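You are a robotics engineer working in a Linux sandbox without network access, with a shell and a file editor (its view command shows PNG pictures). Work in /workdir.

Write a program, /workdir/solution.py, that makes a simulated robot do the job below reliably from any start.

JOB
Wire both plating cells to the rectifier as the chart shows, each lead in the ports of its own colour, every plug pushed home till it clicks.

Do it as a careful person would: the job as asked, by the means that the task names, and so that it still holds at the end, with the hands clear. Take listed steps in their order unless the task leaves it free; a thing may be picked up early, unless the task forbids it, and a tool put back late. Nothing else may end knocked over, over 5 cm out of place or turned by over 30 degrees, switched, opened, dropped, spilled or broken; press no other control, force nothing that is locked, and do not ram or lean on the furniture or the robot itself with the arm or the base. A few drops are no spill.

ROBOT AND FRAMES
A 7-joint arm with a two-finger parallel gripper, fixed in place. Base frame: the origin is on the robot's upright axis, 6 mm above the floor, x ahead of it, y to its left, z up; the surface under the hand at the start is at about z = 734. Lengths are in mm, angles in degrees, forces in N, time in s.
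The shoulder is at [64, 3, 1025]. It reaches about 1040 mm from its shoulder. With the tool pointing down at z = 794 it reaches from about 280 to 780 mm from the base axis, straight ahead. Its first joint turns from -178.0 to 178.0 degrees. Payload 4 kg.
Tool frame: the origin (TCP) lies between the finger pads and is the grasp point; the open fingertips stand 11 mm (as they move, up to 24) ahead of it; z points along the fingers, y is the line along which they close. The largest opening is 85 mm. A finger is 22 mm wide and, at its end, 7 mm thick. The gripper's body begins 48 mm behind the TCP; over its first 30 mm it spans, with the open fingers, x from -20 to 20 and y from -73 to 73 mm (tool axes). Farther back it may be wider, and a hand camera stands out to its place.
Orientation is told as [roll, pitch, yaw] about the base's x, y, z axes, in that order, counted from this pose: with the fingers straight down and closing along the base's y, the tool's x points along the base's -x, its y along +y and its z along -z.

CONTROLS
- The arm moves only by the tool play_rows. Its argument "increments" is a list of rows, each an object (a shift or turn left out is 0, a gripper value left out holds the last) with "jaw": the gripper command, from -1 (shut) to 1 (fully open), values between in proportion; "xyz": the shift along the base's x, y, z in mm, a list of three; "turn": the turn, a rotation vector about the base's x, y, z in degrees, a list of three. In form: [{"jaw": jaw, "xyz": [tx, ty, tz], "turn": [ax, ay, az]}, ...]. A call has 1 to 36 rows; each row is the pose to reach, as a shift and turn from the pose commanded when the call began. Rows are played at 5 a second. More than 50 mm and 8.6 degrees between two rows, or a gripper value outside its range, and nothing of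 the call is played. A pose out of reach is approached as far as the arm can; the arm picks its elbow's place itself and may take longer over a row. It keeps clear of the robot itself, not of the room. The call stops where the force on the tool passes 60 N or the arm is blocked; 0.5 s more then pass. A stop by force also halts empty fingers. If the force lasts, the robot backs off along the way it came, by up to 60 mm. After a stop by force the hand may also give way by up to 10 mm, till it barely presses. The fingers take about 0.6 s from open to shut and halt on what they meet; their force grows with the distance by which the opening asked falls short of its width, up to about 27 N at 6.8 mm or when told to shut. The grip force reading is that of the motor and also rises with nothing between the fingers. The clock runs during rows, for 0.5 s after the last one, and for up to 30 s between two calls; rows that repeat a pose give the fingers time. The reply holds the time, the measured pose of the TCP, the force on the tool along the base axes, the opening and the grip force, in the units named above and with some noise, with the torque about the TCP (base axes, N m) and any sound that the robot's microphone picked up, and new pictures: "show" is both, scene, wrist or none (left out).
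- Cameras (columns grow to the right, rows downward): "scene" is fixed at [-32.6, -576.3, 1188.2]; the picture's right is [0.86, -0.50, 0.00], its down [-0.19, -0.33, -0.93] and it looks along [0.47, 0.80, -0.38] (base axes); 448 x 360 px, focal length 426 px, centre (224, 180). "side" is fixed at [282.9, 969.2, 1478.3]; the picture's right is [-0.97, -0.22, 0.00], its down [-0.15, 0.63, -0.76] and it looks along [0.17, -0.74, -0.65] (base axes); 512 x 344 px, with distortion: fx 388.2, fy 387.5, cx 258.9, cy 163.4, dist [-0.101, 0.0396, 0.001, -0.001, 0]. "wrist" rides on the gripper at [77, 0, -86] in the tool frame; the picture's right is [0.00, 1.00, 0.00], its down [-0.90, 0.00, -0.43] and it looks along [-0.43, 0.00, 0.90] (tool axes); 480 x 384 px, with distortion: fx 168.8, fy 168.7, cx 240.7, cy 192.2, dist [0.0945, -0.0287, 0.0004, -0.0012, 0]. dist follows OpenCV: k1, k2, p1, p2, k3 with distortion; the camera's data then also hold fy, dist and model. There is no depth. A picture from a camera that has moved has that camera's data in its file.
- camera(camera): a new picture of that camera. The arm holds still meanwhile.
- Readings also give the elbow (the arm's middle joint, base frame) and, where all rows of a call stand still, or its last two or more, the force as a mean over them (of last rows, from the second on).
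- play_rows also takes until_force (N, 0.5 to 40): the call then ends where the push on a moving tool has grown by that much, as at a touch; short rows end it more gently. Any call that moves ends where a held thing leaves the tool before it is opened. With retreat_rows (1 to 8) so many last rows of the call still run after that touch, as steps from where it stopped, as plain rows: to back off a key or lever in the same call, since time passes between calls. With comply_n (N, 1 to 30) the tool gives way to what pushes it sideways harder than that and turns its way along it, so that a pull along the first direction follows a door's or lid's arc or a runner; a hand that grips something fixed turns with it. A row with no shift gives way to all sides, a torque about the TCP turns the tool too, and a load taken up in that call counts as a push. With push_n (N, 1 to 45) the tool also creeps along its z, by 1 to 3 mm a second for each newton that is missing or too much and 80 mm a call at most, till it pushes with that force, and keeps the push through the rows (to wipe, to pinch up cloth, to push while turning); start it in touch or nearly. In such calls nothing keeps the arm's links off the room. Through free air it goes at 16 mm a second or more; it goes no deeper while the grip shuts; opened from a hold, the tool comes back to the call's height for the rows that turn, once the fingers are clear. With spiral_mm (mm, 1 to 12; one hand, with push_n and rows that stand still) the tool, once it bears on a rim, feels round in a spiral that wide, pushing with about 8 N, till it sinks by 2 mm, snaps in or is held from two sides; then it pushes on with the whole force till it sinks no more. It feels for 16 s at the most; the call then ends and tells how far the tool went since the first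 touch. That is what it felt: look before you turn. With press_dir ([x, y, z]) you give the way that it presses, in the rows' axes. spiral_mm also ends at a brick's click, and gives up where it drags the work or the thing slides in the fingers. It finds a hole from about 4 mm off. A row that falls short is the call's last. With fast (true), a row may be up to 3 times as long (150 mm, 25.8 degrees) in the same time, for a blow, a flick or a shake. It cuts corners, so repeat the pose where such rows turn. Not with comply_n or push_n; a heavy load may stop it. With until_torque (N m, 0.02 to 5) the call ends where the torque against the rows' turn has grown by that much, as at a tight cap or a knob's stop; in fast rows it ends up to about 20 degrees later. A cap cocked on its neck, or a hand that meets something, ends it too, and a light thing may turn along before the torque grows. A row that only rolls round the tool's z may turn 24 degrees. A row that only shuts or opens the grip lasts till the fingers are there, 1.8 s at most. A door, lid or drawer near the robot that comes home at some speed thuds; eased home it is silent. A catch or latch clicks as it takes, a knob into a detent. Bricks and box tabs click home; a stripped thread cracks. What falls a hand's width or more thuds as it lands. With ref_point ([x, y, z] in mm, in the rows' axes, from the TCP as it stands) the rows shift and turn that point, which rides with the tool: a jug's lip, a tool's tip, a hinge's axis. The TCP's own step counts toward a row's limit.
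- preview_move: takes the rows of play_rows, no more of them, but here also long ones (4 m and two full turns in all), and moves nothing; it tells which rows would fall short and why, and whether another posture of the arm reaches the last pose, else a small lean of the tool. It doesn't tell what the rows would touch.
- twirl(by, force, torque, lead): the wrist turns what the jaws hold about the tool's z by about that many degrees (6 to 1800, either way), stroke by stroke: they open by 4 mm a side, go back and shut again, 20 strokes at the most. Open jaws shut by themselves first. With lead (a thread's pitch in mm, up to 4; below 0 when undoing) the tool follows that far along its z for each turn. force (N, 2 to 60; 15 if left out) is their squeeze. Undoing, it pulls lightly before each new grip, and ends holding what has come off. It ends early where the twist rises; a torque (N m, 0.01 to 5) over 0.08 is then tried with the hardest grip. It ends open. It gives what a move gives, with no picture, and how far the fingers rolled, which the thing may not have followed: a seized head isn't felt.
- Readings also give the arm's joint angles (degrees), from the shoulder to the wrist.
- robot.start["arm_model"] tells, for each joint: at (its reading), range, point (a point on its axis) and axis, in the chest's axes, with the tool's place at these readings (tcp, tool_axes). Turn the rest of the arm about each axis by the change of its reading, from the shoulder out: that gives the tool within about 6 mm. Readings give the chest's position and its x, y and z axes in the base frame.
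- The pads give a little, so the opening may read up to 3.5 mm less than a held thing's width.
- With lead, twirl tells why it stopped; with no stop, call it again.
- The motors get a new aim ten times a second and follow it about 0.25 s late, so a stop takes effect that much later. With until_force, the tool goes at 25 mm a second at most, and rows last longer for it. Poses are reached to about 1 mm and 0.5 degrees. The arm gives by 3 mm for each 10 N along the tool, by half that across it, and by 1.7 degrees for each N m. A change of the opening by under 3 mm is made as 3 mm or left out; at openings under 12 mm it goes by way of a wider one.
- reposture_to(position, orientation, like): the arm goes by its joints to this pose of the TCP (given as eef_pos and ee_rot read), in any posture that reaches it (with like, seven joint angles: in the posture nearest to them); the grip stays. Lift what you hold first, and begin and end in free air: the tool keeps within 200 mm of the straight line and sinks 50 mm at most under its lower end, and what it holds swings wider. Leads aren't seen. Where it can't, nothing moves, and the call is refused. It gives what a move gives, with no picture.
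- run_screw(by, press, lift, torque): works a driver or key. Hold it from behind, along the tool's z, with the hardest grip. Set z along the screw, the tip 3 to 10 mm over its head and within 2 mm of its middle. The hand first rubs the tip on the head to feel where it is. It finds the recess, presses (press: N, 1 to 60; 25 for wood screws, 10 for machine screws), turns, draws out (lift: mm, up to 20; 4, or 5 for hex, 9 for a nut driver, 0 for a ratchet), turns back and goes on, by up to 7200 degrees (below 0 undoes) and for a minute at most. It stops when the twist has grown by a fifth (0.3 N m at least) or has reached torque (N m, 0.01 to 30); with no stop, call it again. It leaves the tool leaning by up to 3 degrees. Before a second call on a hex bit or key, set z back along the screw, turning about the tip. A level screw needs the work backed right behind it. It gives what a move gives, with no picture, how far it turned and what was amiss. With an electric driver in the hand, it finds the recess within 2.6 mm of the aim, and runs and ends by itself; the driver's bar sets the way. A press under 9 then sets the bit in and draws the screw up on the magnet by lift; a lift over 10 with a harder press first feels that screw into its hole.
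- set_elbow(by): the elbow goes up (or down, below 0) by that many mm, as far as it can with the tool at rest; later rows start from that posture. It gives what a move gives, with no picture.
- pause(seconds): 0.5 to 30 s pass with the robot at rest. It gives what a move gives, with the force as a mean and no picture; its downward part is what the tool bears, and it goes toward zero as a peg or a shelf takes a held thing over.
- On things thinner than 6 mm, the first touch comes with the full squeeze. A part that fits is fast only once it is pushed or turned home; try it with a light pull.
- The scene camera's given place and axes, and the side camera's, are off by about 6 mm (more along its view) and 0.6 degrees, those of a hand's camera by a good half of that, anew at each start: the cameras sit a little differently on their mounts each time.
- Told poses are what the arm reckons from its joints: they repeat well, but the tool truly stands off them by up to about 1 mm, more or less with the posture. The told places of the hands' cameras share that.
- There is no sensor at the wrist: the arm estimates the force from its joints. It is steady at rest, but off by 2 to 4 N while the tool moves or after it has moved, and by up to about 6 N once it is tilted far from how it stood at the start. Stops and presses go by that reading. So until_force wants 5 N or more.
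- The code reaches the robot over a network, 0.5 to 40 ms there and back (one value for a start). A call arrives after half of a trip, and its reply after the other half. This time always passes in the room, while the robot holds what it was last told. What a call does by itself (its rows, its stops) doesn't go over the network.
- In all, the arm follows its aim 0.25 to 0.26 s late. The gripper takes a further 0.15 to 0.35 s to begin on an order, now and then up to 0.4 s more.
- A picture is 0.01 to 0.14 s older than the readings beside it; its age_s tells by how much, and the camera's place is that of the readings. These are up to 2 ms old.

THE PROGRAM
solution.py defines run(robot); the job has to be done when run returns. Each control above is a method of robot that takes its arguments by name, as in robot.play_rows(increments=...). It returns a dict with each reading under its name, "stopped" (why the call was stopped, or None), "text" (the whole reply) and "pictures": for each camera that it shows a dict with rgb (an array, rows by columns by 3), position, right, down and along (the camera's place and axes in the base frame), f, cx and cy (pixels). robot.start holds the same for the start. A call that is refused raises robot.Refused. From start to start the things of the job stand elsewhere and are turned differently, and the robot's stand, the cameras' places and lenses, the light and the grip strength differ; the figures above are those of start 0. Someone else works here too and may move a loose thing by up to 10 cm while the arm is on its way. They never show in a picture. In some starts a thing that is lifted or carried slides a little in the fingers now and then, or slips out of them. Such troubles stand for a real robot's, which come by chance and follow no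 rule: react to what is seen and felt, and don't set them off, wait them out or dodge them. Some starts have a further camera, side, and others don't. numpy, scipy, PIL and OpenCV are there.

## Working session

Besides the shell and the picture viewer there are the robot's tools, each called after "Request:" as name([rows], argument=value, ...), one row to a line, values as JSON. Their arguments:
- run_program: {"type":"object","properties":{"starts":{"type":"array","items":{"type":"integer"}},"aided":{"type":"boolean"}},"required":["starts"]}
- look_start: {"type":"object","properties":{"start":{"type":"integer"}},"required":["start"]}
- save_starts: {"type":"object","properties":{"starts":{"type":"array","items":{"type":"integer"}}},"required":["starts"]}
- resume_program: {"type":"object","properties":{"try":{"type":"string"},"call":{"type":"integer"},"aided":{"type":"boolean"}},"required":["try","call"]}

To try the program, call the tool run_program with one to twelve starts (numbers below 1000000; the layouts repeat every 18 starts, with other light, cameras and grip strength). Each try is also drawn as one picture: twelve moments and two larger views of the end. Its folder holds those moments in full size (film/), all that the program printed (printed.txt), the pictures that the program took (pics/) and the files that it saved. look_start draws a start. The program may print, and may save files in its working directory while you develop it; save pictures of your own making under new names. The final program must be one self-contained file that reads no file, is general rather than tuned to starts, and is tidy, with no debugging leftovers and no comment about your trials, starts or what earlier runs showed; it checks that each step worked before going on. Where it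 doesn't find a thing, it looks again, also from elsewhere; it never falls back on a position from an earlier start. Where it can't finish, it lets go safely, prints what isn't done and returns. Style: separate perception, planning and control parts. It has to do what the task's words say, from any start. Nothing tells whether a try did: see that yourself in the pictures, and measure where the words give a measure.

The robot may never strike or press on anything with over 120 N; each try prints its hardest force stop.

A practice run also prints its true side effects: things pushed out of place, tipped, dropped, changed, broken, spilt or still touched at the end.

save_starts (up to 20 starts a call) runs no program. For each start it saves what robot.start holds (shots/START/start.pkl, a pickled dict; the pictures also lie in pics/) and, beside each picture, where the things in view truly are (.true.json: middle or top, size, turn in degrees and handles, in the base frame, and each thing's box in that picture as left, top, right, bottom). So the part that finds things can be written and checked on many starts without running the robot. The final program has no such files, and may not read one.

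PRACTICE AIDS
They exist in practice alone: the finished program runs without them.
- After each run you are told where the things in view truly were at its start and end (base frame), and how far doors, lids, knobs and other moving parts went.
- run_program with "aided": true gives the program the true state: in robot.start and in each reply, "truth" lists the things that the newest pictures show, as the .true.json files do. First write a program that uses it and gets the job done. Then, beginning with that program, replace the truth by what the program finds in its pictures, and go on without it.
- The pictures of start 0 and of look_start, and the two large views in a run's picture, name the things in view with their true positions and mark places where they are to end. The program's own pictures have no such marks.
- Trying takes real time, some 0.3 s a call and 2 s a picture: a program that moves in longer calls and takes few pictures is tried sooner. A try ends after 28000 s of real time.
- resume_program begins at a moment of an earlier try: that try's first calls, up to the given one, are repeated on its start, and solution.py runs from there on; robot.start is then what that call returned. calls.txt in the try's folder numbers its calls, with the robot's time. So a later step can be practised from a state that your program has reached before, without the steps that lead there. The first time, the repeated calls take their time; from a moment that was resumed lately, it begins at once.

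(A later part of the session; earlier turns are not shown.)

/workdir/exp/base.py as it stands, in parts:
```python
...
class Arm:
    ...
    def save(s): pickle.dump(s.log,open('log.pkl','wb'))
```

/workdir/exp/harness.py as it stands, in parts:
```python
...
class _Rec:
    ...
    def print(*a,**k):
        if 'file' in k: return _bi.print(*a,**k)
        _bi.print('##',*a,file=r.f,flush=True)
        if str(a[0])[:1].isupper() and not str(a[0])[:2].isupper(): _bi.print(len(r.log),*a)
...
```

```bash
cd /workdir && cat src/60_arm.py src/65_hand.py src/70_job.py
```

```text
# ======================================================================================
# Control
# ======================================================================================

class Arm:
    """Moves the hand through bench-frame poses and keeps the latest readings."""

    ROWS_PER_CALL = 36

    def __init__(self, robot, bench):
        self.robot, self.bench = robot, bench
        self.shoulder_in_base = np.add(robot.start["chest position"], robot.start["arm_model"]["point"][1])
        self.clicks = self.pops = 0                  # plugs heard to go home, and to come out
        self._note(robot.start)
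        self._aim_at_measured()

    def _note(self, reply):
        self.reply = reply
        heard = str(reply.get("heard"))
        self.clicks += "snap" in heard or "click" in heard
        self.pops += "pop" in heard

    def _measured(self):
        turn = Rotation.from_euler("xyz", self.reply["ee_rot"], degrees=True).as_matrix()
        return np.array(self.reply["eef_pos"], float), turn @ TOOL_DOWN

    def _aim_at_measured(self):
        self.aim = self._measured()

    def _in_base(self, pose):
        return self.bench.frame.outward(pose.tcp), about_z(self.bench.frame.yaw) @ pose.axes

    def _in_bench(self, tcp, axes):
        turn = Rotation.from_matrix(about_z(-self.bench.frame.yaw) @ axes @ TOOL_DOWN)
        _, pitch, yaw = turn.as_euler("xyz", degrees=True)
        return Pose(self.bench.frame.inward(tcp), yaw, -pitch)

    @property
    def pose(self):
        return self._in_bench(*self._measured())

    @property
    def aimed_pose(self):
        return self._in_bench(*self.aim)

    @property
    def shoulder(self):
        return self.bench.frame.inward(self.shoulder_in_base)

    @property
    def force(self):
        return np.array(self.reply["contact_force"], float) @ about_z(self.bench.frame.yaw)

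    @property
    def opening(self):
        return float(self.reply["width"])

    @property
    def joints(self):
        return self.reply["joint angles"]

    @property
    def why_stopped(self):
        return str(self.reply["stopped"] or "out of reach").split(" (")[0].split(";")[0]

    def look(self):
        picture = self.robot.camera(camera="wrist")["pictures"]["wrist"]
        return View(picture, self.bench, self._measured(), self.opening)

    def _rows(self, poses, opening=None):
        rows = []
        for tcp, axes in map(self._in_base, poses):
            turn = Rotation.from_matrix(axes @ self.aim[1].T).as_rotvec(degrees=True)
            rows.append({"xyz": (tcp - self.aim[0]).tolist(), "turn": turn.tolist()})
            if opening is not None:
                rows[-1]["jaw"] = 2.0 * opening / FULL_OPENING - 1.0
        return rows

    def spaced(self, waypoints, step):
        """Poses from the present aim through the waypoints, no more than a step apart."""
        stops = [self.aimed_pose, *waypoints]
        legs = [(a, b) for a, b in zip(stops, stops[1:])
                if not np.allclose([*a.tcp, a.yaw, a.lean], [*b.tcp, b.yaw, b.lean], atol=0.05)]
        return [pose for a, b in legs for pose in a.steps_to(b, step, 7.0)] or [stops[-1]]

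    def play(self, waypoints, step=35.0, opening=None, dwell=0, **options):
        """Go through the waypoints; False if the arm stopped or fell short on the way."""
        poses = self.spaced(waypoints, step) + [waypoints[-1]] * dwell
        for first in range(0, len(poses), self.ROWS_PER_CALL):
            part = poses[first:first + self.ROWS_PER_CALL]
            self._note(self.robot.play_rows(increments=self._rows(part, opening), **options))
            if self.reply["stopped"] or "out of reach" in self.reply["text"]:
                self._aim_at_measured()
                return False
            self.aim = self._in_base(part[-1])
        return True

    def move(self, *waypoints, **options):
        if not self.play(waypoints, **options):
            raise Trouble(f"the arm did not get through: {self.why_stopped}")

    def take_posture(self, pose, like):
        tcp, axes = self._in_base(pose)
        angles = Rotation.from_matrix(axes @ TOOL_DOWN).as_euler("xyz", degrees=True)
        try:
            self._note(self.robot.reposture_to(position=tcp.tolist(), orientation=angles.tolist(), like=like))
        except self.robot.Refused:
            return False
        self._aim_at_measured()
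        return not self.reply["stopped"]


class Hand:
    """Takes plugs and cords, carries them, pushes plugs home and lets go."""

    OPEN, ASTRIDE, ON_CORD = 24.0, 7.0, 2.5                  # openings; a cord is not squeezed flat
    TOUCH, SNAG, PROBE, PUSH = 8.0, 12.0, 17.0, 40.0         # forces
    SEATED = 18.0                  # the push goes on to this force after the click
    YIELD = 0.25                   # mm for each newton of side load on a pin
    BEHIND = Grip(20.0, -37.0, 0.0, 20.0)
    HOME = PIN_TIP - PLUG_HALF_LENGTH
    INSIDE = 4.5                   # a pin that went so deep is in its hole, even if the plug is held a little off
    SEARCH = ((0, 0), (0, 2), (0, -2), (2, 1), (-2, 1), (0, 4), (2, -1), (-2, -1),
              (0, 6), (0, -4), (2, 3), (-2, 3), (0, 8), (0, -6))       # to the left, up

    def __init__(self, arm):
        self.arm = arm
        self.pin = None            # tool-frame place of the held plug's pin tip
        self.taken_at = None       # the pose in which that plug lay on the bench
        self._begin_push()

    @property
    def room(self):
        return Room(self.arm.bench, self.arm.shoulder)

    def travel(self, pose, opening=OPEN):
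        self.arm.move(*self.room.way_over(self.arm.aimed_pose, pose), step=48.0, opening=opening)

    def _set_opening(self, opening):
        self.arm.play([self.arm.aimed_pose], opening=opening, dwell=3)

    def _lower(self, pose):
        """Lower the hand to a pose, stopping at a touch; how far it stayed above it."""
        if not self.arm.play([pose], step=5.0, until_force=self.TOUCH):
            self.arm.play([pose.at_height(self.arm.pose.tcp[2] + 0.5)])
        return self.arm.pose.tcp[2] - pose.tcp[2]

    def _grasp(self, pose, opening):
        self.arm.move(pose.shifted(45.0 * UP))
        if self._lower(pose) > 4.5:
            raise Trouble("the fingers came down on something")
        self._set_opening(opening)

    def _holds_plug(self):
        """Whether the fingers hold a plug alone: by its sides, or by its edges if a twisted cord has rolled it."""
        return abs(self.arm.opening - 2 * PLUG_HALF_WIDTH) < 2.0 or abs(self.arm.opening - PLUG_DIAGONAL) < 1.0

    def _check_hold(self):
        if not self._holds_plug():
            raise Trouble(f"the fingers stand {self.arm.opening:.1f} mm apart, which is not a plug's width")

    def _lead_along(self, *waypoints):
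        """Move what is held slowly; if the cord catches, give it slack again."""
        track = self.arm.spaced(waypoints, 5.0)
        if not self.arm.play(waypoints, step=5.0, until_force=self.SNAG):
            why = self.arm.why_stopped
            reached = np.argmin([np.linalg.norm(pose.tcp - self.arm.pose.tcp) for pose in track])
            self.arm.play(track[reached::-1][:8], step=5.0)
            raise Trouble(f"the lead could not be moved: {why}")

    def shift(self, step):
        self._grasp(step.way[0], self.ON_CORD if step.hold.link else 0.0)
        if self.arm.opening > 2 * PLUG_HALF_WIDTH and not self._holds_plug():
            raise Trouble("the fingers caught more than one thing")
        self._lead_along(*step.way[1:-1])
        self._lower(step.way[-1])

    def take(self, plug, grip, draw_back):
        self._grasp(grip.pose(plug.frame), 0.0)
        self._check_hold()
        pose, raised = self.arm.pose, self.arm.opening / 2 - PLUG_HALF_WIDTH
        self.pin = (plug.frame.outward([PIN_TIP, 0.0, raised]) - pose.tcp) @ pose.axes * [1, 0, 1]
        if draw_back:
            self._lead_along(self.arm.aimed_pose.shifted(2.0 * UP - draw_back * ahead(pose.yaw)))
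        self.taken_at = Pose(self.arm.pose.tcp, pose.yaw, pose.lean)

    def _with_pin_at(self, port, depth, aside=(0.0, 0.0)):
        pose = Pose(port.place + [depth, *aside], 0.0, self.taken_at.lean)
        return pose.shifted(-pose.axes @ self.pin)

    def _pin_from(self, port):
        pose = self.arm.pose
        return pose.tcp + pose.axes @ self.pin - port.place

    def _carry(self, end, lane=0.0):
        height = CARRY_HEIGHT - (end.axes @ self.pin)[2]
        lifted = self.arm.aimed_pose.at_height(height)
        self._lead_along(lifted, *self.room.way_round(lifted, end.at_height(height), self.pin[None], lane), end)

    def carry_to(self, port, lane):
        self._carry(self._with_pin_at(port, -STAND_OFF), lane)
        self._check_hold()

    def _advance(self, distance, force):
        self.arm.play([self.arm.aimed_pose.shifted(distance * ahead(0.0))], step=1.5, until_force=force)

    def _begin_push(self):
        self.idle_force, self.clicks_before = self.arm.force, self.arm.clicks

    def _clicked(self):
        return self.arm.clicks > self.clicks_before

    def _try_pin(self, port, aside):
        """How deep the pin goes at that place beside the port's middle."""
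        self.arm.move(self._with_pin_at(port, -6.0, aside), step=4.0)
        self.arm.move(self.arm.aimed_pose.shifted([0.0, *(aside - self._pin_from(port)[1:])]))
        self._begin_push()
        self._advance(self.HOME + 4.0, self.PROBE)
        self._check_hold()
        return self._pin_from(port)[0]

    def find_hole(self, port):
        """Try the pin on the port's middle, then around it, until it sinks in."""
        depths = {}
        for aside in self.SEARCH:
            depths[aside] = self._try_pin(port, aside)
            if depths[aside] > min(self.INSIDE, min(depths.values()) + self.INSIDE) or self._clicked():
                return
            if depths[aside] < max(depths.values()) - self.INSIDE:
                self._try_pin(port, max(depths, key=depths.get))
                return
        raise Trouble(f"the pin did not find the {port}")

    def _push(self, most):
        """Push on in short steps, yielding sideways, until the force or the way is used up; True if it clicked."""
        start = self.arm.pose
        for _ in range(14):
            load = self.arm.force - self.idle_force
            if -load[0] > (self.SEATED if self._clicked() else self.PUSH) or self.arm.pose.tcp[0] > start.tcp[0] + most:
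                break
            self.arm.play([self.arm.aimed_pose.shifted([3.0, *(self.YIELD * load[1:])])], step=1.5)
        self.arm.play([Pose(self.arm.pose.tcp - ahead(0.0), 0.0, start.lean)], step=3.0)
        return self._clicked()

    def press(self, port):
        """Push a plug that sticks in a port by its shoulders, the fingers astride its cord; True at a click."""
        pose = self.BEHIND.pose(port.seat)
        self._set_opening(self.BEHIND.opening)
        self._lead_along(pose.at_height(max(pose.tcp[2], self.arm.pose.tcp[2])), pose)
        self._set_opening(self.ASTRIDE)
        self._begin_push()
        return self._push(self.HOME)

    def push_home(self, port):
        """Push the held plug home; one that does not click is drawn out again if it comes."""
        taken_at, self.taken_at, port.wired = self.taken_at, None, True
        port.clicked = self._push(self.HOME + 5.0 - self._pin_from(port)[0]) or self.press(port)
        if not port.clicked:
            self.taken_at = taken_at
            self._set_opening(self.OPEN)
            self.arm.play([self._with_pin_at(port, self.HOME - 3.0)], step=5.0, until_force=self.TOUCH)
            self._set_opening(0.0)
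            self._advance(-self.HOME - STAND_OFF, self.PUSH)
            if self._holds_plug() and self._pin_from(port)[0] < 0.0:
                port.wired = False
                raise Trouble(f"the plug did not click in the {port}")
            self.taken_at = None

    def put_back(self):
        """Lay a plug that is still held where it was taken from, or failing that below the hand."""
        try:
            self._lead_along(self.arm.aimed_pose.shifted(-STAND_OFF * ahead(0.0)))
            self._carry(self.taken_at.shifted(15.0 * UP))
        except Trouble as trouble:
            print(f"Laying the plug down here: {trouble}.")
        self._lower(self.arm.aimed_pose.at_height(self.taken_at.tcp[2] + 1.0))

    def let_go(self):
        """Lay down what is held, open the fingers and lift the hand clear."""
        if self.taken_at and self.arm.opening > CORD_RADIUS:
            self.put_back()
        self.taken_at = None
        pose = self.arm.aimed_pose
        for opening in (self.OPEN, 2 * self.OPEN) if pose.tcp[2] < 85.0 else ():
            self._set_opening(opening)
            if self.arm.play([pose.at_height(95.0)], step=5.0, until_force=self.SNAG):
                break
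            self.arm.play([pose], step=5.0, until_force=self.TOUCH)


# ======================================================================================
# The job
# ======================================================================================

class Job:
    """Learns the bench, then looks, plans and acts until every port has its plug."""

    MOST_STEPS, MOST_SETBACKS = 60, 12
    WORK_HEADING = 22.0            # the bench is looked for here first
    PANEL_VIEWS = ((260, 0, 22), (250, 35, 15), (240, -35, 25), (205, 0, 25))      # distance, heading, lean
    SURVEY_SPOTS = ((-70, -380), (-70, -125), (-70, 125), (-70, 380),
                    (-230, 380), (-230, 125), (-230, -125), (-230, -380))
    VIEW_CHANGES = ((0.0, 1.0), (15.0, 1.25), (-15.0, 0.8))                        # turn, spread
    REST_HEIGHT = 220.0

    def __init__(self, robot):
        self.bench = Bench(Frame(ROUGH_BENCH_Z * UP))
        self.arm = Arm(robot, self.bench)
        self.hand = Hand(self.arm)

    def _over_shoulder(self, heading, distance, height, lean):
        return Pose(self.arm.shoulder * [1, 1, 0] + distance * ahead(heading) + height * UP, heading, lean)

    def take_work_posture(self):
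        """Flip the wrist, so that the hand can turn far to both sides."""
        heading = self.WORK_HEADING
        like = [heading - 40, 40, -80, 90, -130, -80, -40]
        for distance, height, lean in ((390, 340, 10), (470, 300, 35), (480, 260, 45), (420, 260, 35)):
            pose = self._over_shoulder(heading, distance, height, lean)
            if self.arm.take_posture(pose, like) or self.arm.play([pose]) and self.arm.take_posture(pose, like):
                return

    def keep_posture(self):
        """Go back to the work posture if the elbow or the wrist has swung over, or a joint is near its end."""
        _, _, elbow_roll, _, forearm_roll, wrist_bend, hand_roll = self.arm.joints
        if elbow_roll > 0.0 or wrist_bend > -5.0 or max(abs(forearm_roll), abs(hand_roll)) > 172.0:
            self.withdraw()
            self.arm.play([Pose(self._over_shoulder(self.WORK_HEADING, 420, 340, 0).tcp, self.arm.aimed_pose.yaw)])
            self.take_work_posture()

    def learn_bench(self):
        """Find the rectifier, the cells and their ports; if that fails, look again from other places."""
        for turn, spread in self.VIEW_CHANGES:
            try:
                self.find_station(turn)
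                return self.measure_ports(turn, np.sqrt(spread))
            except Trouble as trouble:
                print(f"Looking again: {trouble}.")
                self.bench.frame, self.bench.mount = Frame(ROUGH_BENCH_Z * UP), np.zeros(6)
        raise Trouble("the ports were not found")

    def find_station(self, turn):
        for side in (0, -25, 25, -55, 55):
            self.arm.move(self._over_shoulder(self.WORK_HEADING + turn + side, 470, 340, 25), opening=FULL_OPENING)
            found = find_rectifier(self.arm.look())
            if found:
                self.bench.frame = Frame(self.bench.frame.outward(found.origin), self.bench.frame.yaw + found.yaw)
                feet = [np.array([*CELL_SEARCH_AT, 0.0]) * [1, side, 1] for side in (1, -1)]
                self.bench.units = [Unit(np.zeros(3), RECTIFIER_PORTS, RECTIFIER_BOXES),
                                    *[Unit(foot, CELL_PORTS, CELL_BOXES) for foot in feet]]
                return
        raise Trouble("the rectifier was not found")

    def measure_ports(self, turn, scale):
        """Look at each panel from several sides, and fit the ports' places and the hand camera's error."""
        views, sightings = [], []
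        for unit in self.bench.units:
            for distance, heading, lean in self.PANEL_VIEWS:
                pose = self.hand.room.viewpoint(unit.foot + PORT_HEIGHT * UP, scale * distance, heading + turn, lean)
                if pose:
                    self.hand.travel(pose, FULL_OPENING)
                    views.append(self.arm.look())
                    known = any(sighting[1] is unit for sighting in sightings)
                    sightings += sight_ports(views[-1], unit, 10 if known else 40)
                if sightings:
                    adjust_bench(self.bench, sightings)
        sightings = [each for view in views for unit in self.bench.units for each in sight_ports(view, unit, 0)]
        if len(sightings) < 30 or adjust_bench(self.bench, sightings, sight_fingertips(views)) > 1.0:
            raise Trouble("the ports could not be measured")
        self.bench.ports = read_ports(self.bench, sightings)

    def survey(self, setbacks):
        """Look over the bench and find the leads; after a setback, from other places and farther to the sides."""
        heading, spread = self.VIEW_CHANGES[setbacks % len(self.VIEW_CHANGES)]
        spots = np.array(self.SURVEY_SPOTS) * [1.0, spread]
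        views = []
        for x, y in np.roll(spots, -np.linalg.norm(spots - self.arm.pose.tcp[:2], axis=1).argmin(), axis=0):
            pose = self.hand.room.viewpoint([x, y, 0.0], 325.0, heading, 0.0)
            if pose:
                self.hand.travel(pose)
                views.append(self.arm.look())
        lead_map = LeadMap(views)
        for port in self.bench.ports:
            if port.wired and looks_empty(lead_map, port):
                print(f"There is no plug in the {port} any more.")
                port.wired = port.clicked = False
        return [lead for colour in COLOURS for lead in find_leads(lead_map, colour, self.bench)]

    def approach(self, plug, pose, opening, check):
        """Go over a grip and, if asked, check from there that the plug still lies where it was seen."""
        self.hand.travel(pose.shifted(LOOK_HEIGHT * UP), opening)
        if check:
            seen = fit_plug([lead_evidence(self.arm.look())], plug.colour, plug.frame)
            if seen.score < 0.25 or (np.abs(plug.frame.inward(seen.place)[:2]) > [10.0, 5.0]).any():
                raise Trouble(f"the {plug.colour} plug is no longer where it was seen")

    def carry_out(self, step):
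        if isinstance(step, Shift):
            self.bench.attempts.append(step.way[0].tcp)
            self.approach(step.plug, step.way[0], step.hold.grip.opening, check=False)
            self.hand.shift(step)
        else:
            first_attempt = not self.bench.attempts_near(step.plug.place)
            self.bench.attempts.append(step.plug.place)
            self.approach(step.plug, step.grip.pose(step.plug.frame), step.grip.opening, check=first_attempt)
            self.hand.take(step.plug, step.grip, step.draw_back)
            self.hand.carry_to(step.port, step.lane)
            self.hand.find_hole(step.port)
            self.hand.push_home(step.port)
            self.bench.attempts.pop()

    def _clicks_missing(self):
        return self.arm.clicks - self.arm.pops < sum(port.wired for port in self.bench.ports)

    def press_loose_plugs(self):
        """If a plug was heard to come out but all still sit in their ports, press them until it clicks again."""
        for port in sorted(self.bench.ports, key=lambda port: port.clicked):
            if port.wired and self._clicks_missing():
                try:
                    self.hand.travel(Hand.BEHIND.pose(port.seat).shifted(35.0 * UP))
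                    port.clicked |= self.hand.press(port)
                except Trouble as trouble:
                    print(f"The plug in the {port} could not be pressed: {trouble}.")
                self.hand.let_go()

    def wire(self):
        setbacks = 0
        for _ in range(self.MOST_STEPS):
            try:
                self.keep_posture()
                leads = self.survey(setbacks)
                if all(port.wired for port in self.bench.ports):
                    return self.press_loose_plugs()
                self.carry_out(plan_step(leads, self.hand.room))
                setbacks = 0
            except Trouble as trouble:
                print(f"Trying again: {trouble}.")
                setbacks += 1
            self.hand.let_go()
            if setbacks > self.MOST_SETBACKS:
                raise Trouble("too many steps in a row failed")

    def withdraw(self):
        self.hand.let_go()
        pose = self.arm.aimed_pose
        self.arm.play([pose.at_height(max(pose.tcp[2], self.REST_HEIGHT))])

    def report(self):
        undone = [f"the {port} " + ("holds a plug that did not click" if port.wired else "is empty")
                  for port in self.bench.ports if not port.clicked] if self.bench.ports else ["no plug was put in"]
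        if not undone and self._clicks_missing():
            undone = ["a plug was heard to come loose and did not click again"]
        print(f"Not done: {'; '.join(undone)}." if undone else "Both cells are wired, and every plug clicked home.")


def run(robot):
    job = Job(robot)
    try:
        job.take_work_posture()
        job.learn_bench()
        job.wire()
    except (Trouble, robot.Refused) as trouble:
        print(f"Stopped: {trouble}.")
    job.withdraw()
    job.report()
```

```bash
cd /workdir && ls runs/015_start85 && ls runs/015_start85/pics | wc -l && head -c 1500 runs/015_start85/calls.txt; echo; cat mk.sh; cat exp/harness.py; cat st.sh
```

```text
calls.txt
film
film.png
pics
printed.txt
solution.py
346
1 12.9 s reposture_to
2 14.1 s play_rows
3 14.1 s camera
4 17.5 s play_rows
5 17.5 s camera
6 19.5 s play_rows
7 19.5 s camera
8 22.4 s play_rows
9 22.4 s camera
10 24.1 s play_rows
11 24.1 s camera
12 26.7 s play_rows
13 26.7 s camera
14 29.3 s play_rows
15 29.4 s camera
16 32.2 s play_rows
17 32.2 s camera
18 33.9 s play_rows
19 33.9 s camera
20 36.9 s play_rows
21 36.9 s camera
22 38.8 s play_rows
23 38.8 s camera
24 41.9 s play_rows
25 41.9 s camera
26 43.6 s play_rows
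27 43.6 s camera
28 46.5 s play_rows
29 46.5 s camera
30 48.2 s play_rows
31 48.2 s camera
32 49.9 s play_rows
33 50.0 s camera
34 51.7 s play_rows
35 51.7 s camera
36 53.0 s play_rows
37 53.0 s camera
38 54.9 s play_rows
39 54.9 s camera
40 56.7 s play_rows
41 56.7 s camera
42 59.2 s play_rows
43 59.2 s camera
44 80.5 s play_rows
45 80.5 s camera
46 82.1 s play_rows
47 84.4 s play_rows
48 86.1 s play_rows
49 93.9 s play_rows
50 97.6 s play_rows
51 98.5 s play_rows
52 99.2 s play_rows
53 102.6 s play_rows
54 103.7 s play_rows
55 104.8 s play_rows
56 105.9 s play_rows
57 107.2 s play_rows
58 108.9 s play_rows
59 111.6 s play_rows
60 113.1 s play_rows
61 113.1 s camera
62 114.8 s play_rows
63 114.8 s camera
64 116.6 s play_rows
65 116.6 s camera
66 118.7 s play_rows
67 118.7 s camera
68 120.6 s play_rows
69 120.6 s camera
70 122.5 s play_rows
71 122.5 s camera
72 124.9 s play_rows
73 125.0 s camera
74 127.0 s play_rows
75 127.0 s camera
76 145.7 s play_rows
77 145.8 s camera
78 146.6 s play_rows
79 148.9 s pl
#!/bin/sh
cd /workdir; cat src/*.py exp/harness.py > solution.py; echo "_MOST=${1:-22}" >> solution.py; python -m py_compile solution.py


# ---- development harness (not part of the final program) ----
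import pickle as _pk, time as _tm, builtins as _bi, copy as _cp, traceback as _tb
class _Rec:
    def __init__(s, robot):
        s._r=robot; s.start=robot.start; s.Refused=robot.Refused; s.log=[('start',{},robot.start)]; s.f=open('trace.txt','w'); s.notes=[]
    def __getattr__(s, name):
        def call(**kw):
            try: rep=getattr(s._r,name)(**kw)
            except s.Refused as e:
                s.log.append((name,kw,('refused',str(e)))); print(len(s.log)-1,name,'REFUSED',e,file=s.f); raise
            s.log.append((name,kw,rep))
            if 'eef_pos' in rep:
                extra={k:v for k,v in rep.items() if k not in('t','eef_pos','ee_rot','contact_force','ft_torque','width','grasp_force','joint angles','elbow','chest position','chest axes','pictures','text','truth','arm_model','stopped','mean force') and not k.startswith(('joints allow','stopped in'))}
                print(len(s.log)-1,rep['t'],{k:v for k,v in kw.items() if k not in('increments','press_dir','position','orientation','like')} or '',rep['eef_pos'],rep['ee_rot'],'F',rep['contact_force'],'w',rep['width'],rep['grasp_force'],'q',[round(x) for x in rep['joint angles']],(rep['stopped'] or '')[:70],extra or '',file=s.f,flush=True)
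            else: print(len(s.log)-1,name,file=s.f,flush=True)
            return rep
        return call
_run=run; _plan=plan_step; _R=[]
def plan_step(leads,room,*a):
    r=_R[0]; step=None
    try: step=_plan(leads,room,*a)
    finally:
        r.notes.append((len(r.log),_plain(room.bench),[[(p.colour,p.frame.origin,p.frame.yaw,p.score,room.bench.ports.index(p.port) if p.port else None,p.cord) for p in l] for l in leads]))
        print('leads',' '.join('%s[%s]'%(l[0].colour[0],' '.join('W%d'%p.place[1] if p.port else '%d,%d,%d:%.1f'%(*p.place[:2],p.frame.yaw,p.score) for p in l)) for l in leads))
    s=step; p=s.plug; h='%s(%d,%d,%d)'%(p.colour[0],*p.place[:2],p.frame.yaw); gr=s.grip if isinstance(s,PlugIn) else s.hold.grip; g=' g%d/%d/%d'%(gr.lean,gr.along,gr.above_bench); g='' if g==' g20/-4/1' else g
    print('STEP',len(r.notes)-1,h+'>%d'%s.port.place[1]+('L%d'%s.lane if s.lane else '')+('D' if s.draw_back else '')+g if isinstance(s,PlugIn) else 'SHIFT '+h+'k%d(%d,%d,%d)>(%d,%d,%+d)'%(s.hold.link,*s.way[0].tcp[:2],s.way[0].yaw,*s.way[-1].tcp[:2],s.way[-1].yaw-s.way[0].yaw)+g)
    return step
_try=Hand._try_pin; _psh=Hand._push
def _t(s,port,aside):
    d=_try(s,port,aside); print('probe',aside,s._pin_from(port),s.arm.force); return d
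def _p(s,most):
    a=s.arm.pose.tcp; c=_psh(s,most); print('push',s.arm.pose.tcp-a,c); return c
Hand._try_pin=_t; Hand._push=_p
def _plain(b): return (b.frame.origin,b.frame.yaw,b.mount,[u.foot for u in b.units],[(p.place,p.colour,p.metal,p.unit,p.wired) for p in b.ports])
def run(robot):
    global print
    np.set_printoptions(precision=1,suppress=True,linewidth=170)
    r=_Rec(robot); _R.append(r); t0=_tm.time(); Job.MOST_STEPS=_MOST
    def print(*a,**k):
        if 'file' in k: return _bi.print(*a,**k)
        _bi.print('##',*a,file=r.f,flush=True)
        if str(a[0])[:1].isupper() and not str(a[0])[:2].isupper(): _bi.print(len(r.log),*a)
    try: _run(r)
    except Exception: _bi.print(_tb.format_exc()[-700:])
    finally:
        _pk.dump(r.log,open('log.pkl','wb')); _pk.dump(r.notes,open('notes.pkl','wb')); _bi.print('steps',len(r.notes),'real',round(_tm.time()-t0),'cpu',round(_tm.process_time()))
#!/bin/sh
grep -E "^## (STEP|Trying|There|Laying|The )" /workdir/runs/$1/trace.txt | sed 's/^## STEP //; s/^## Trying again: /!! /' | cut -c1-62 | tr '\n' '|'; echo
```

```bash
cd /workdir && python - <<'E'
L=[l.split() for l in open('runs/015_start85/calls.txt')]
out=[];i=0
s=''
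for l in L[400:]:
    s+= ('\n[%s %s]C'%(l[0],l[1]) if l[3]=='camera' and 0 else ('C' if l[3]=='camera' else '.'))
import re
pos=400
for m in re.finditer(r'\.{3,}|(\.?C)+',s):
    a,b=m.span(); print(L[400+a][0],L[400+a][1],'-',L[400+b-1][0],L[400+b-1][1],m.group())
E
ls runs/015_start85/pics | tail -60 | grep png | tr '\n' ' '
```

```text
401 758.7 - 447 833.3 ...............................................
448 833.3 - 462 847.2 C.C.C.C.C.C.C.C
463 855.6 - 471 870.9 .........
472 870.9 - 486 886.2 C.C.C.C.C.C.C.C
487 893.4 - 495 911.7 .........
496 911.7 - 510 925.4 C.C.C.C.C.C.C.C
511 934.4 - 522 961.8 ............
523 961.8 - 539 983.1 C.C.C.C.C.C.C.C.C
540 983.9 - 557 1023.3 ..................
558 1023.3 - 574 1044.0 C.C.C.C.C.C.C.C.C
575 1045.6 - 606 1097.6 ................................
607 1097.6 - 621 1111.0 C.C.C.C.C.C.C.C
622 1114.9 - 858 1439.0 .............................................................................................................................................................................................................................................
550_wrist.png 552_wrist.png 555_wrist.png 557_wrist.png 570_wrist.png 572_wrist.png 574_wrist.png 576_wrist.png 578_wrist.png 581_wrist.png 583_wrist.png 585_wrist.png 587_wrist.png 606_wrist.png 609_wrist.png 611_wrist.png 613_wrist.png 615_wrist.png 617_wrist.png 619_wrist.png 621_wrist.png 623_wrist.png 657_wrist.png 659_wrist.png 661_wrist.png 663_wrist.png 665_wrist.png 667_wrist.png 669_wrist.png 671_wrist.png 
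```

```bash
cd /workdir && python - <<'E'
from PIL import Image, ImageDraw
ns=[623,657,659,661,663,665,667,669,671]
W=Image.new('RGB',(480*3,384*3))
for i,n in enumerate(ns):
    im=Image.open(f'runs/015_start85/pics/{n}_wrist.png').convert('RGB'); ImageDraw.Draw(im).text((5,5),str(n),fill='cyan'); W.paste(im,(480*(i%3),384*(i//3)))
W.save('v/a.png')
E
cat src/40_leads.py
```

```text
# ---- The leads -----------------------------------------------------------------------

CORD_STEP = 5.0
LOST_LEAD_COST = 80.0
SURELY_SEEN = 0.45                 # a plug's score


def lead_colours(view, width):
    """For each pixel, how much it looks like each of the COLOURS and like brass; dark counts up to that width."""
    rgb = cv2.GaussianBlur(view.rgb, (0, 0), 0.5)
    red, yellow, _ = hues(rgb)
    size = 2 * int(width / 2 * view.picture["f"] / view.place[2]) + 5
    light = rgb.max(axis=-1)
    ground = cv2.morphologyEx(cv2.GaussianBlur(light, (0, 0), 1.0), cv2.MORPH_CLOSE,
                              cv2.getStructuringElement(cv2.MORPH_ELLIPSE, (size, size)))
    grey = ramp((light - rgb.min(axis=-1)) / (light + 0.08), 0.32, 0.16)
    brass = ramp((rgb[..., :2].min(axis=-1) - rgb[..., 2]) / (light + 0.08), 0.02, 0.2)
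    return np.dstack([red, ramp(light / (ground + 1e-3), 0.9, 0.62) * grey, yellow, brass])


def lead_evidence(view):
    return view, lead_colours(view, 32.0), view.beside(view.bench.boxes, 3.0)


class LeadMap:
    """The bench seen from above: where the views agree on a lead's colour, and at what height."""

    CELL = 2.0
    XS, YS = np.arange(-600.0, 80.0, CELL), np.arange(-640.0, 640.0, CELL)
    HEIGHTS = CORD_RADIUS + np.arange(-40.0, 61.0, 5.0)

    def __init__(self, views):
        self.views = views
        self.plane = grid(self.XS, self.YS, [0.0])
        self.evidence = [lead_evidence(view) for view in views]
        self.plugs = self._layer([self._flattened(*each) for each in self.evidence], PLUG_HALF_WIDTH, 0.0)
        flats = [self._flattened(view, lead_colours(view, 8.0), seen) for view, _, seen in self.evidence]
        layers = np.array([self._layer(flats, z, 0.0 if z == CORD_RADIUS else 0.8) for z in self.HEIGHTS])
        self.cords, self.heights = layers.max(axis=0), self.HEIGHTS[layers.argmax(axis=0)]

    def _flattened(self, view, colours, seen):
        """A view laid onto the bench top: its weighted colours, and the weight."""
        colours, seen = view.read(self.plane, colours, seen)
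        weight = seen * (view.place[2] / np.linalg.norm(self.plane - view.place, axis=-1)) ** 3
        return (np.dstack([np.sqrt(colours), np.ones_like(seen)]) * weight[..., None]).astype(np.float32)

    def _layer(self, flats, z, doubt):
        """The views' vote at one height; the doubt is the part of the strongest vote that is left out."""
        votes = []
        for view, flat in zip(self.views, flats):
            scale = 1.0 - z / view.place[2]
            row, column = (1.0 - scale) * self._cells(view.place)
            votes.append(cv2.warpAffine(flat, np.array([[scale, 0, column], [0, scale, row]]), flat.shape[1::-1]))
        total, left_out = np.sum(votes, axis=0), doubt * np.max(votes, axis=0)[..., :-1]
        return ((total[..., :-1] - left_out) / (total[..., -1:] - left_out + 0.03 + 0.2 * doubt)) ** 2

    def _cells(self, points):
        return np.moveaxis((points[..., :2] - [self.XS[0], self.YS[0]]) / self.CELL, -1, 0)

    def read(self, layer, colour, points):
        return ndimage.map_coordinates(layer[..., COLOURS.index(colour)], self._cells(points), order=1)

    def fade(self, colour, cord):
        """Weaken a cord that is accounted for, so that another may cross it but is not drawn along it."""
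        cells = self._cells(cord).T[:, ::-1].round().astype(np.int32)
        most = cv2.polylines(np.ones(self.cords.shape[:2], np.float32), [cells], False, 0.15, 4)
        self.cords[..., COLOURS.index(colour)] = np.minimum(self.cords[..., COLOURS.index(colour)], most)


def plug_like_spots(lead_map, colour, count):
    """Frames of the blobs that look most like a plug's body, with a cord at one end and a pin at the other."""
    image, brass = lead_map.plugs[..., COLOURS.index(colour)], lead_map.plugs[..., -1]
    yaws, scores = np.arange(-180.0, 180.0, 10.0), []
    for yaw in yaws:
        along, across = turned_grid(56, yaw, lead_map.CELL)
        across = np.abs(across)
        body = (np.abs(along) < PLUG_HALF_LENGTH - 1) & (across < PLUG_HALF_WIDTH - 1)
        shoulders = (np.abs(np.abs(along) - PLUG_HALF_LENGTH - 11) < 5) & (np.abs(across - 8) < 3)
        flanks = (np.abs(along) < PLUG_HALF_LENGTH) & (np.abs(across - PLUG_HALF_WIDTH - 7) < 2)
        cord, beyond = (np.abs(along + 27) < 10) & (across < 2), (np.abs(along - 32) < 10) & (across < 2)
        parts = ((body, 1.0), (shoulders, -0.7), (flanks, -0.4), (cord, 0.2), (beyond, -0.2))
        kernel = sum(weight * part / part.sum() for part, weight in parts)
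        pin = mean_over(brass, (np.abs(along - PIN_TIP + 8) < 5) & (across < 2))
        scores.append(cv2.filter2D(image, -1, kernel.astype(np.float32)) * (0.6 + 0.4 * np.sqrt(pin.clip(0.0))))
    score, which = np.max(scores, axis=0), np.argmax(scores, axis=0)
    spots = []
    while len(spots) < count and score.max() > 0.15:
        cell = np.unravel_index(score.argmax(), score.shape)
        spots.append(Frame(lead_map.plane[cell] + PLUG_HALF_WIDTH * UP, yaws[which[cell]]))
        score[(np.abs(spots[-1].inward(lead_map.plane)[..., :2]) < [27, 12]).all(axis=-1)] = 0.0
    return spots


def depth_inside(outline, pixels):
    """How far the pixels lie inside the convex hull of the outline's points."""
    hull = outline[cv2.convexHull(outline.astype(np.float32), returnPoints=False).ravel()]
    edges = np.roll(hull, -1, axis=0) - hull
    normals = edges[:, ::-1] * [-1, 1] / (np.linalg.norm(edges, axis=1, keepdims=True) + 1e-9)
    return (pixels @ normals.T - (hull * normals).sum(axis=1)).min(axis=1)


class Silhouette:
    """The pixels around a plug in one view, to be compared with the plug's shape."""

    BODY = corners((-PLUG_HALF_LENGTH, -6.7, -6.5), (PLUG_HALF_LENGTH, 6.7, 6.5))
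    SLEEVE = np.vstack([corners((-15, -4, -3), (-14, 4, 3)), corners((PLUG_TAIL - 8, -2, -2), (PLUG_TAIL, 2, 1))])
    PIN = corners((PLUG_HALF_LENGTH, -2, -1.5), (PIN_TIP - 1, 2, 1.5))
    SURROUNDINGS = corners((PLUG_TAIL - 6, -13, -8), (PIN_TIP + 4, 13, 8))

    def __init__(self, view, colours, seen, colour, frame):
        self.view = view
        outline = view.project(frame.outward(self.SURROUNDINGS))
        low, high = np.clip([outline.min(axis=0), outline.max(axis=0) + 1], 0, seen.shape[::-1]).astype(int)
        rows, columns = np.mgrid[low[1]:high[1], low[0]:high[0]].reshape(2, -1)
        pixels, values = np.column_stack([columns, rows]), colours[rows, columns]
        covered = sum(values[:, COLOURS.index(other)] for other in ("red", "yellow") if other != colour) > 0.5
        near_pin = depth_inside(view.project(frame.outward(self.PIN)), pixels) > -3
        keep = (seen[rows, columns] > 0) & (near_pin | ~covered) & (depth_inside(outline, pixels) > 0)
        self.pixels, self.own, self.brass = pixels[keep], values[keep, COLOURS.index(colour)], values[keep, -1]
        self.outside_weight = 0.5 if colour == "black" else 1.0      # shadows are as dark as a black plug

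    def shape(self, frame):
        """For each pixel, how far it shows the plug's plastic, its pin, and what lies around them."""
        body, sleeve, pin = (0.5 + 0.5 * np.tanh(depth_inside(self.view.project(frame.outward(part)), self.pixels))
                             for part in (self.BODY, self.SLEEVE, self.PIN))
        plastic = np.maximum(body, sleeve)
        return plastic, pin * (1.0 - plastic), (1.0 - pin) * (1.0 - plastic)

    def misfit(self, frame):
        plastic, pin, around = self.shape(frame)
        return plastic @ (1.0 - self.own) + self.outside_weight * around @ self.own - 2.0 * pin @ (self.brass - 0.3)


def fit_plug(evidence, colour, frame):
    """The plug lying near a frame, fitted to (view, colours, seen) of some views, with a score up to 1."""
    def moved(x):
        return Frame(frame.outward([x[0], x[1], 0.0]), wrap(frame.yaw + 3.0 * x[2]))

    for _ in range(2):
        patches = [Silhouette(*each, colour, frame) for each in evidence]
        patches = [patch for patch in patches if len(patch.own) > 100]
        patches = sorted(patches, key=lambda patch: np.linalg.norm(patch.view.place - frame.origin))[:3]
        if not patches:
            return Plug(colour, frame, 0.0)
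        fit = minimize(lambda x: sum(patch.misfit(moved(x)) for patch in patches) + 0.1 * x @ x, np.zeros(3),
                       method="Nelder-Mead", options={"initial_simplex": 2.0 * np.eye(4, 3), "xatol": 0.15, "fatol": 1})
        frame = moved(fit.x)
    own, brass = np.concatenate([(patch.own, patch.brass) for patch in patches], axis=1)
    plastic, pin, around = np.concatenate([patch.shape(frame) for patch in patches], axis=1) ** 4
    contrast = own @ plastic / (plastic.sum() + 5.0) - own @ around / (around.sum() + 5.0)
    return Plug(colour, frame, contrast * (0.5 + 0.5 * ramp(brass @ pin / (pin.sum() + 0.1), 0.05, 0.3)))


def trace_cord(lead_map, plug, others):
    """Follow the cord from a plug by a beam search over smooth curves.

    Returns {plug reached, or None for an open end: (cost, points)}.
    """
    turns = np.array([0.0, -5.0, 5.0, -11.0, 11.0, -19.0, 19.0, -30.0, 30.0])
    places, yaws, costs = plug.tail[None], np.array([plug.frame.yaw + 180.0]), np.zeros(1)
    history, ends = [], {}

    def path(index):
        points = []
        for layer, parents in reversed(history):
            points.append(layer[index])
            index = parents[index]
        return np.array([plug.tail, *reversed(points)])

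    for length in np.arange(CORD_STEP, 1.1 * CORD_LENGTH, CORD_STEP):
        yaws = (yaws[:, None] + turns).ravel()
        places = np.repeat(places, len(turns), axis=0) + CORD_STEP * ahead(yaws)
        support = lead_map.read(lead_map.cords, plug.colour, places)
        costs = (costs[:, None] + (turns / 35.0) ** 2).ravel() + (1.0 - support) ** 3
        order = np.argsort(costs)
        keys = np.round(np.column_stack([places[order, :2] / 2.5, yaws[order] % 360 / 10])) @ [1e5, 1e2, 1]
        keep = order[np.sort(np.unique(keys, return_index=True)[1])[:1500]]
        places, yaws, costs = places[keep], yaws[keep], costs[keep]
        history.append((places, keep // len(turns)))
        if length == CORD_LENGTH:
            ends[None] = costs[0], path(0)
        for other in others if length > 0.7 * CORD_LENGTH else []:
            totals = (costs + (np.linalg.norm((places - other.tail)[:, :2], axis=1) / 4.0) ** 2
                      + (wrap(yaws - other.frame.yaw) / 25.0) ** 2 + ((length - CORD_LENGTH) / 20.0) ** 2)
            if other not in ends or totals.min() < ends[other][0]:
                ends[other] = totals.min(), path(totals.argmin())
    return ends


def looks_empty(lead_map, port):
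    """Whether the nearest views of a port agree that no plug of its colour is in it."""
    points, shares = port.seat.outward(grid(np.arange(-34.0, -5.0, 2.0), [-1.0, 1.0], [0.0])), []
    for view, colours, _ in sorted(lead_map.evidence, key=lambda each: np.linalg.norm(each[0].place - port.place))[:3]:
        colours, seen = view.read(points, colours, view.free)
        if seen.min() > 0.99:
            shares.append(colours[..., COLOURS.index(port.colour)].mean())
    return max(shares, default=1.0) < 0.45


def gaps_between(points, others):
    """Level distances from each point to each of the others."""
    return np.linalg.norm(points[:, None, :2] - others[None, :, :2], axis=-1)


def joined(lead_map, cord, first, second=None):
    """A lead as a pair of plugs; an end that is only inferred from the cord gets the score 0."""
    second = second or Plug(first.colour, lying_at(cord[-1], bearing(cord[-1] - cord[-3])), 0.0)
    cord[:, 2] = ndimage.median_filter(lead_map.read(lead_map.heights, first.colour, cord), 7)
    first.partner, first.cord, second.partner, second.cord = second, cord, first, cord[::-1]
    return first, second


def unfinished_leads(lead_map, colour, home, count):
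    """At most so many leads of a colour that best explain the map, given those of their plugs that are home."""
    plugs = list(home)
    for spot in plug_like_spots(lead_map, colour, 2 * count + 3 - len(home)):
        fits = [fit_plug(lead_map.evidence, colour, Frame(spot.origin, spot.yaw + flip)) for flip in (0.0, 180.0)]
        plugs += [fit for fit in fits if fit.score > max(0.2, max(f.score for f in fits) - 0.12)]
    options = []
    for plug in plugs:
        apart = [other for other in plugs if np.linalg.norm(other.place - plug.place) > 11.0]
        for other, (cost, cord) in trace_cord(lead_map, plug, apart).items():
            ends = [end for end in (plug, other) if end]
            if sum(end in home for end in ends) < 2:
                options.append((cost + 40.0 * (2.0 - plug.score - (other.score if other else 0.25)), ends, cord))

    def total_cost(choice):
        ends = [end for option in choice for end in option[1]]
        if any(np.linalg.norm(a.place - b.place) < 11.0 for a, b in itertools.combinations(ends, 2)):
            return np.inf
        shared = sum((gaps_between(a[2], b[2]).min(axis=1) < 3.0).sum() for a, b in itertools.combinations(choice, 2))
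        lost = count - len(choice) + sum(end not in ends for end in home)
        return sum(option[0] for option in choice) + shared + LOST_LEAD_COST * lost

    best = min((choice for n in range(count + 1) for choice in itertools.combinations(options, n)), key=total_cost)
    return [joined(lead_map, cord, *ends) for _, ends, cord in best]


def find_leads(lead_map, colour, bench):
    """The leads of a colour: first those with both ends home, then the others in what is left of the map."""
    home = {port: Plug(colour, port.seat, port=port) for port in bench.ports if port.wired and port.colour == colour}
    leads = []
    for port in [port for port in home if port.unit == "cell" and bench.mate(port).wired]:
        first, second = home.pop(port), home.pop(bench.mate(port))
        leads.append(joined(lead_map, trace_cord(lead_map, first, [second])[second][1], first, second))
        lead_map.fade(colour, first.cord)
    if len(leads) < len(METALS):
        leads += unfinished_leads(lead_map, colour, list(home.values()), len(METALS) - len(leads))
    return leads
```

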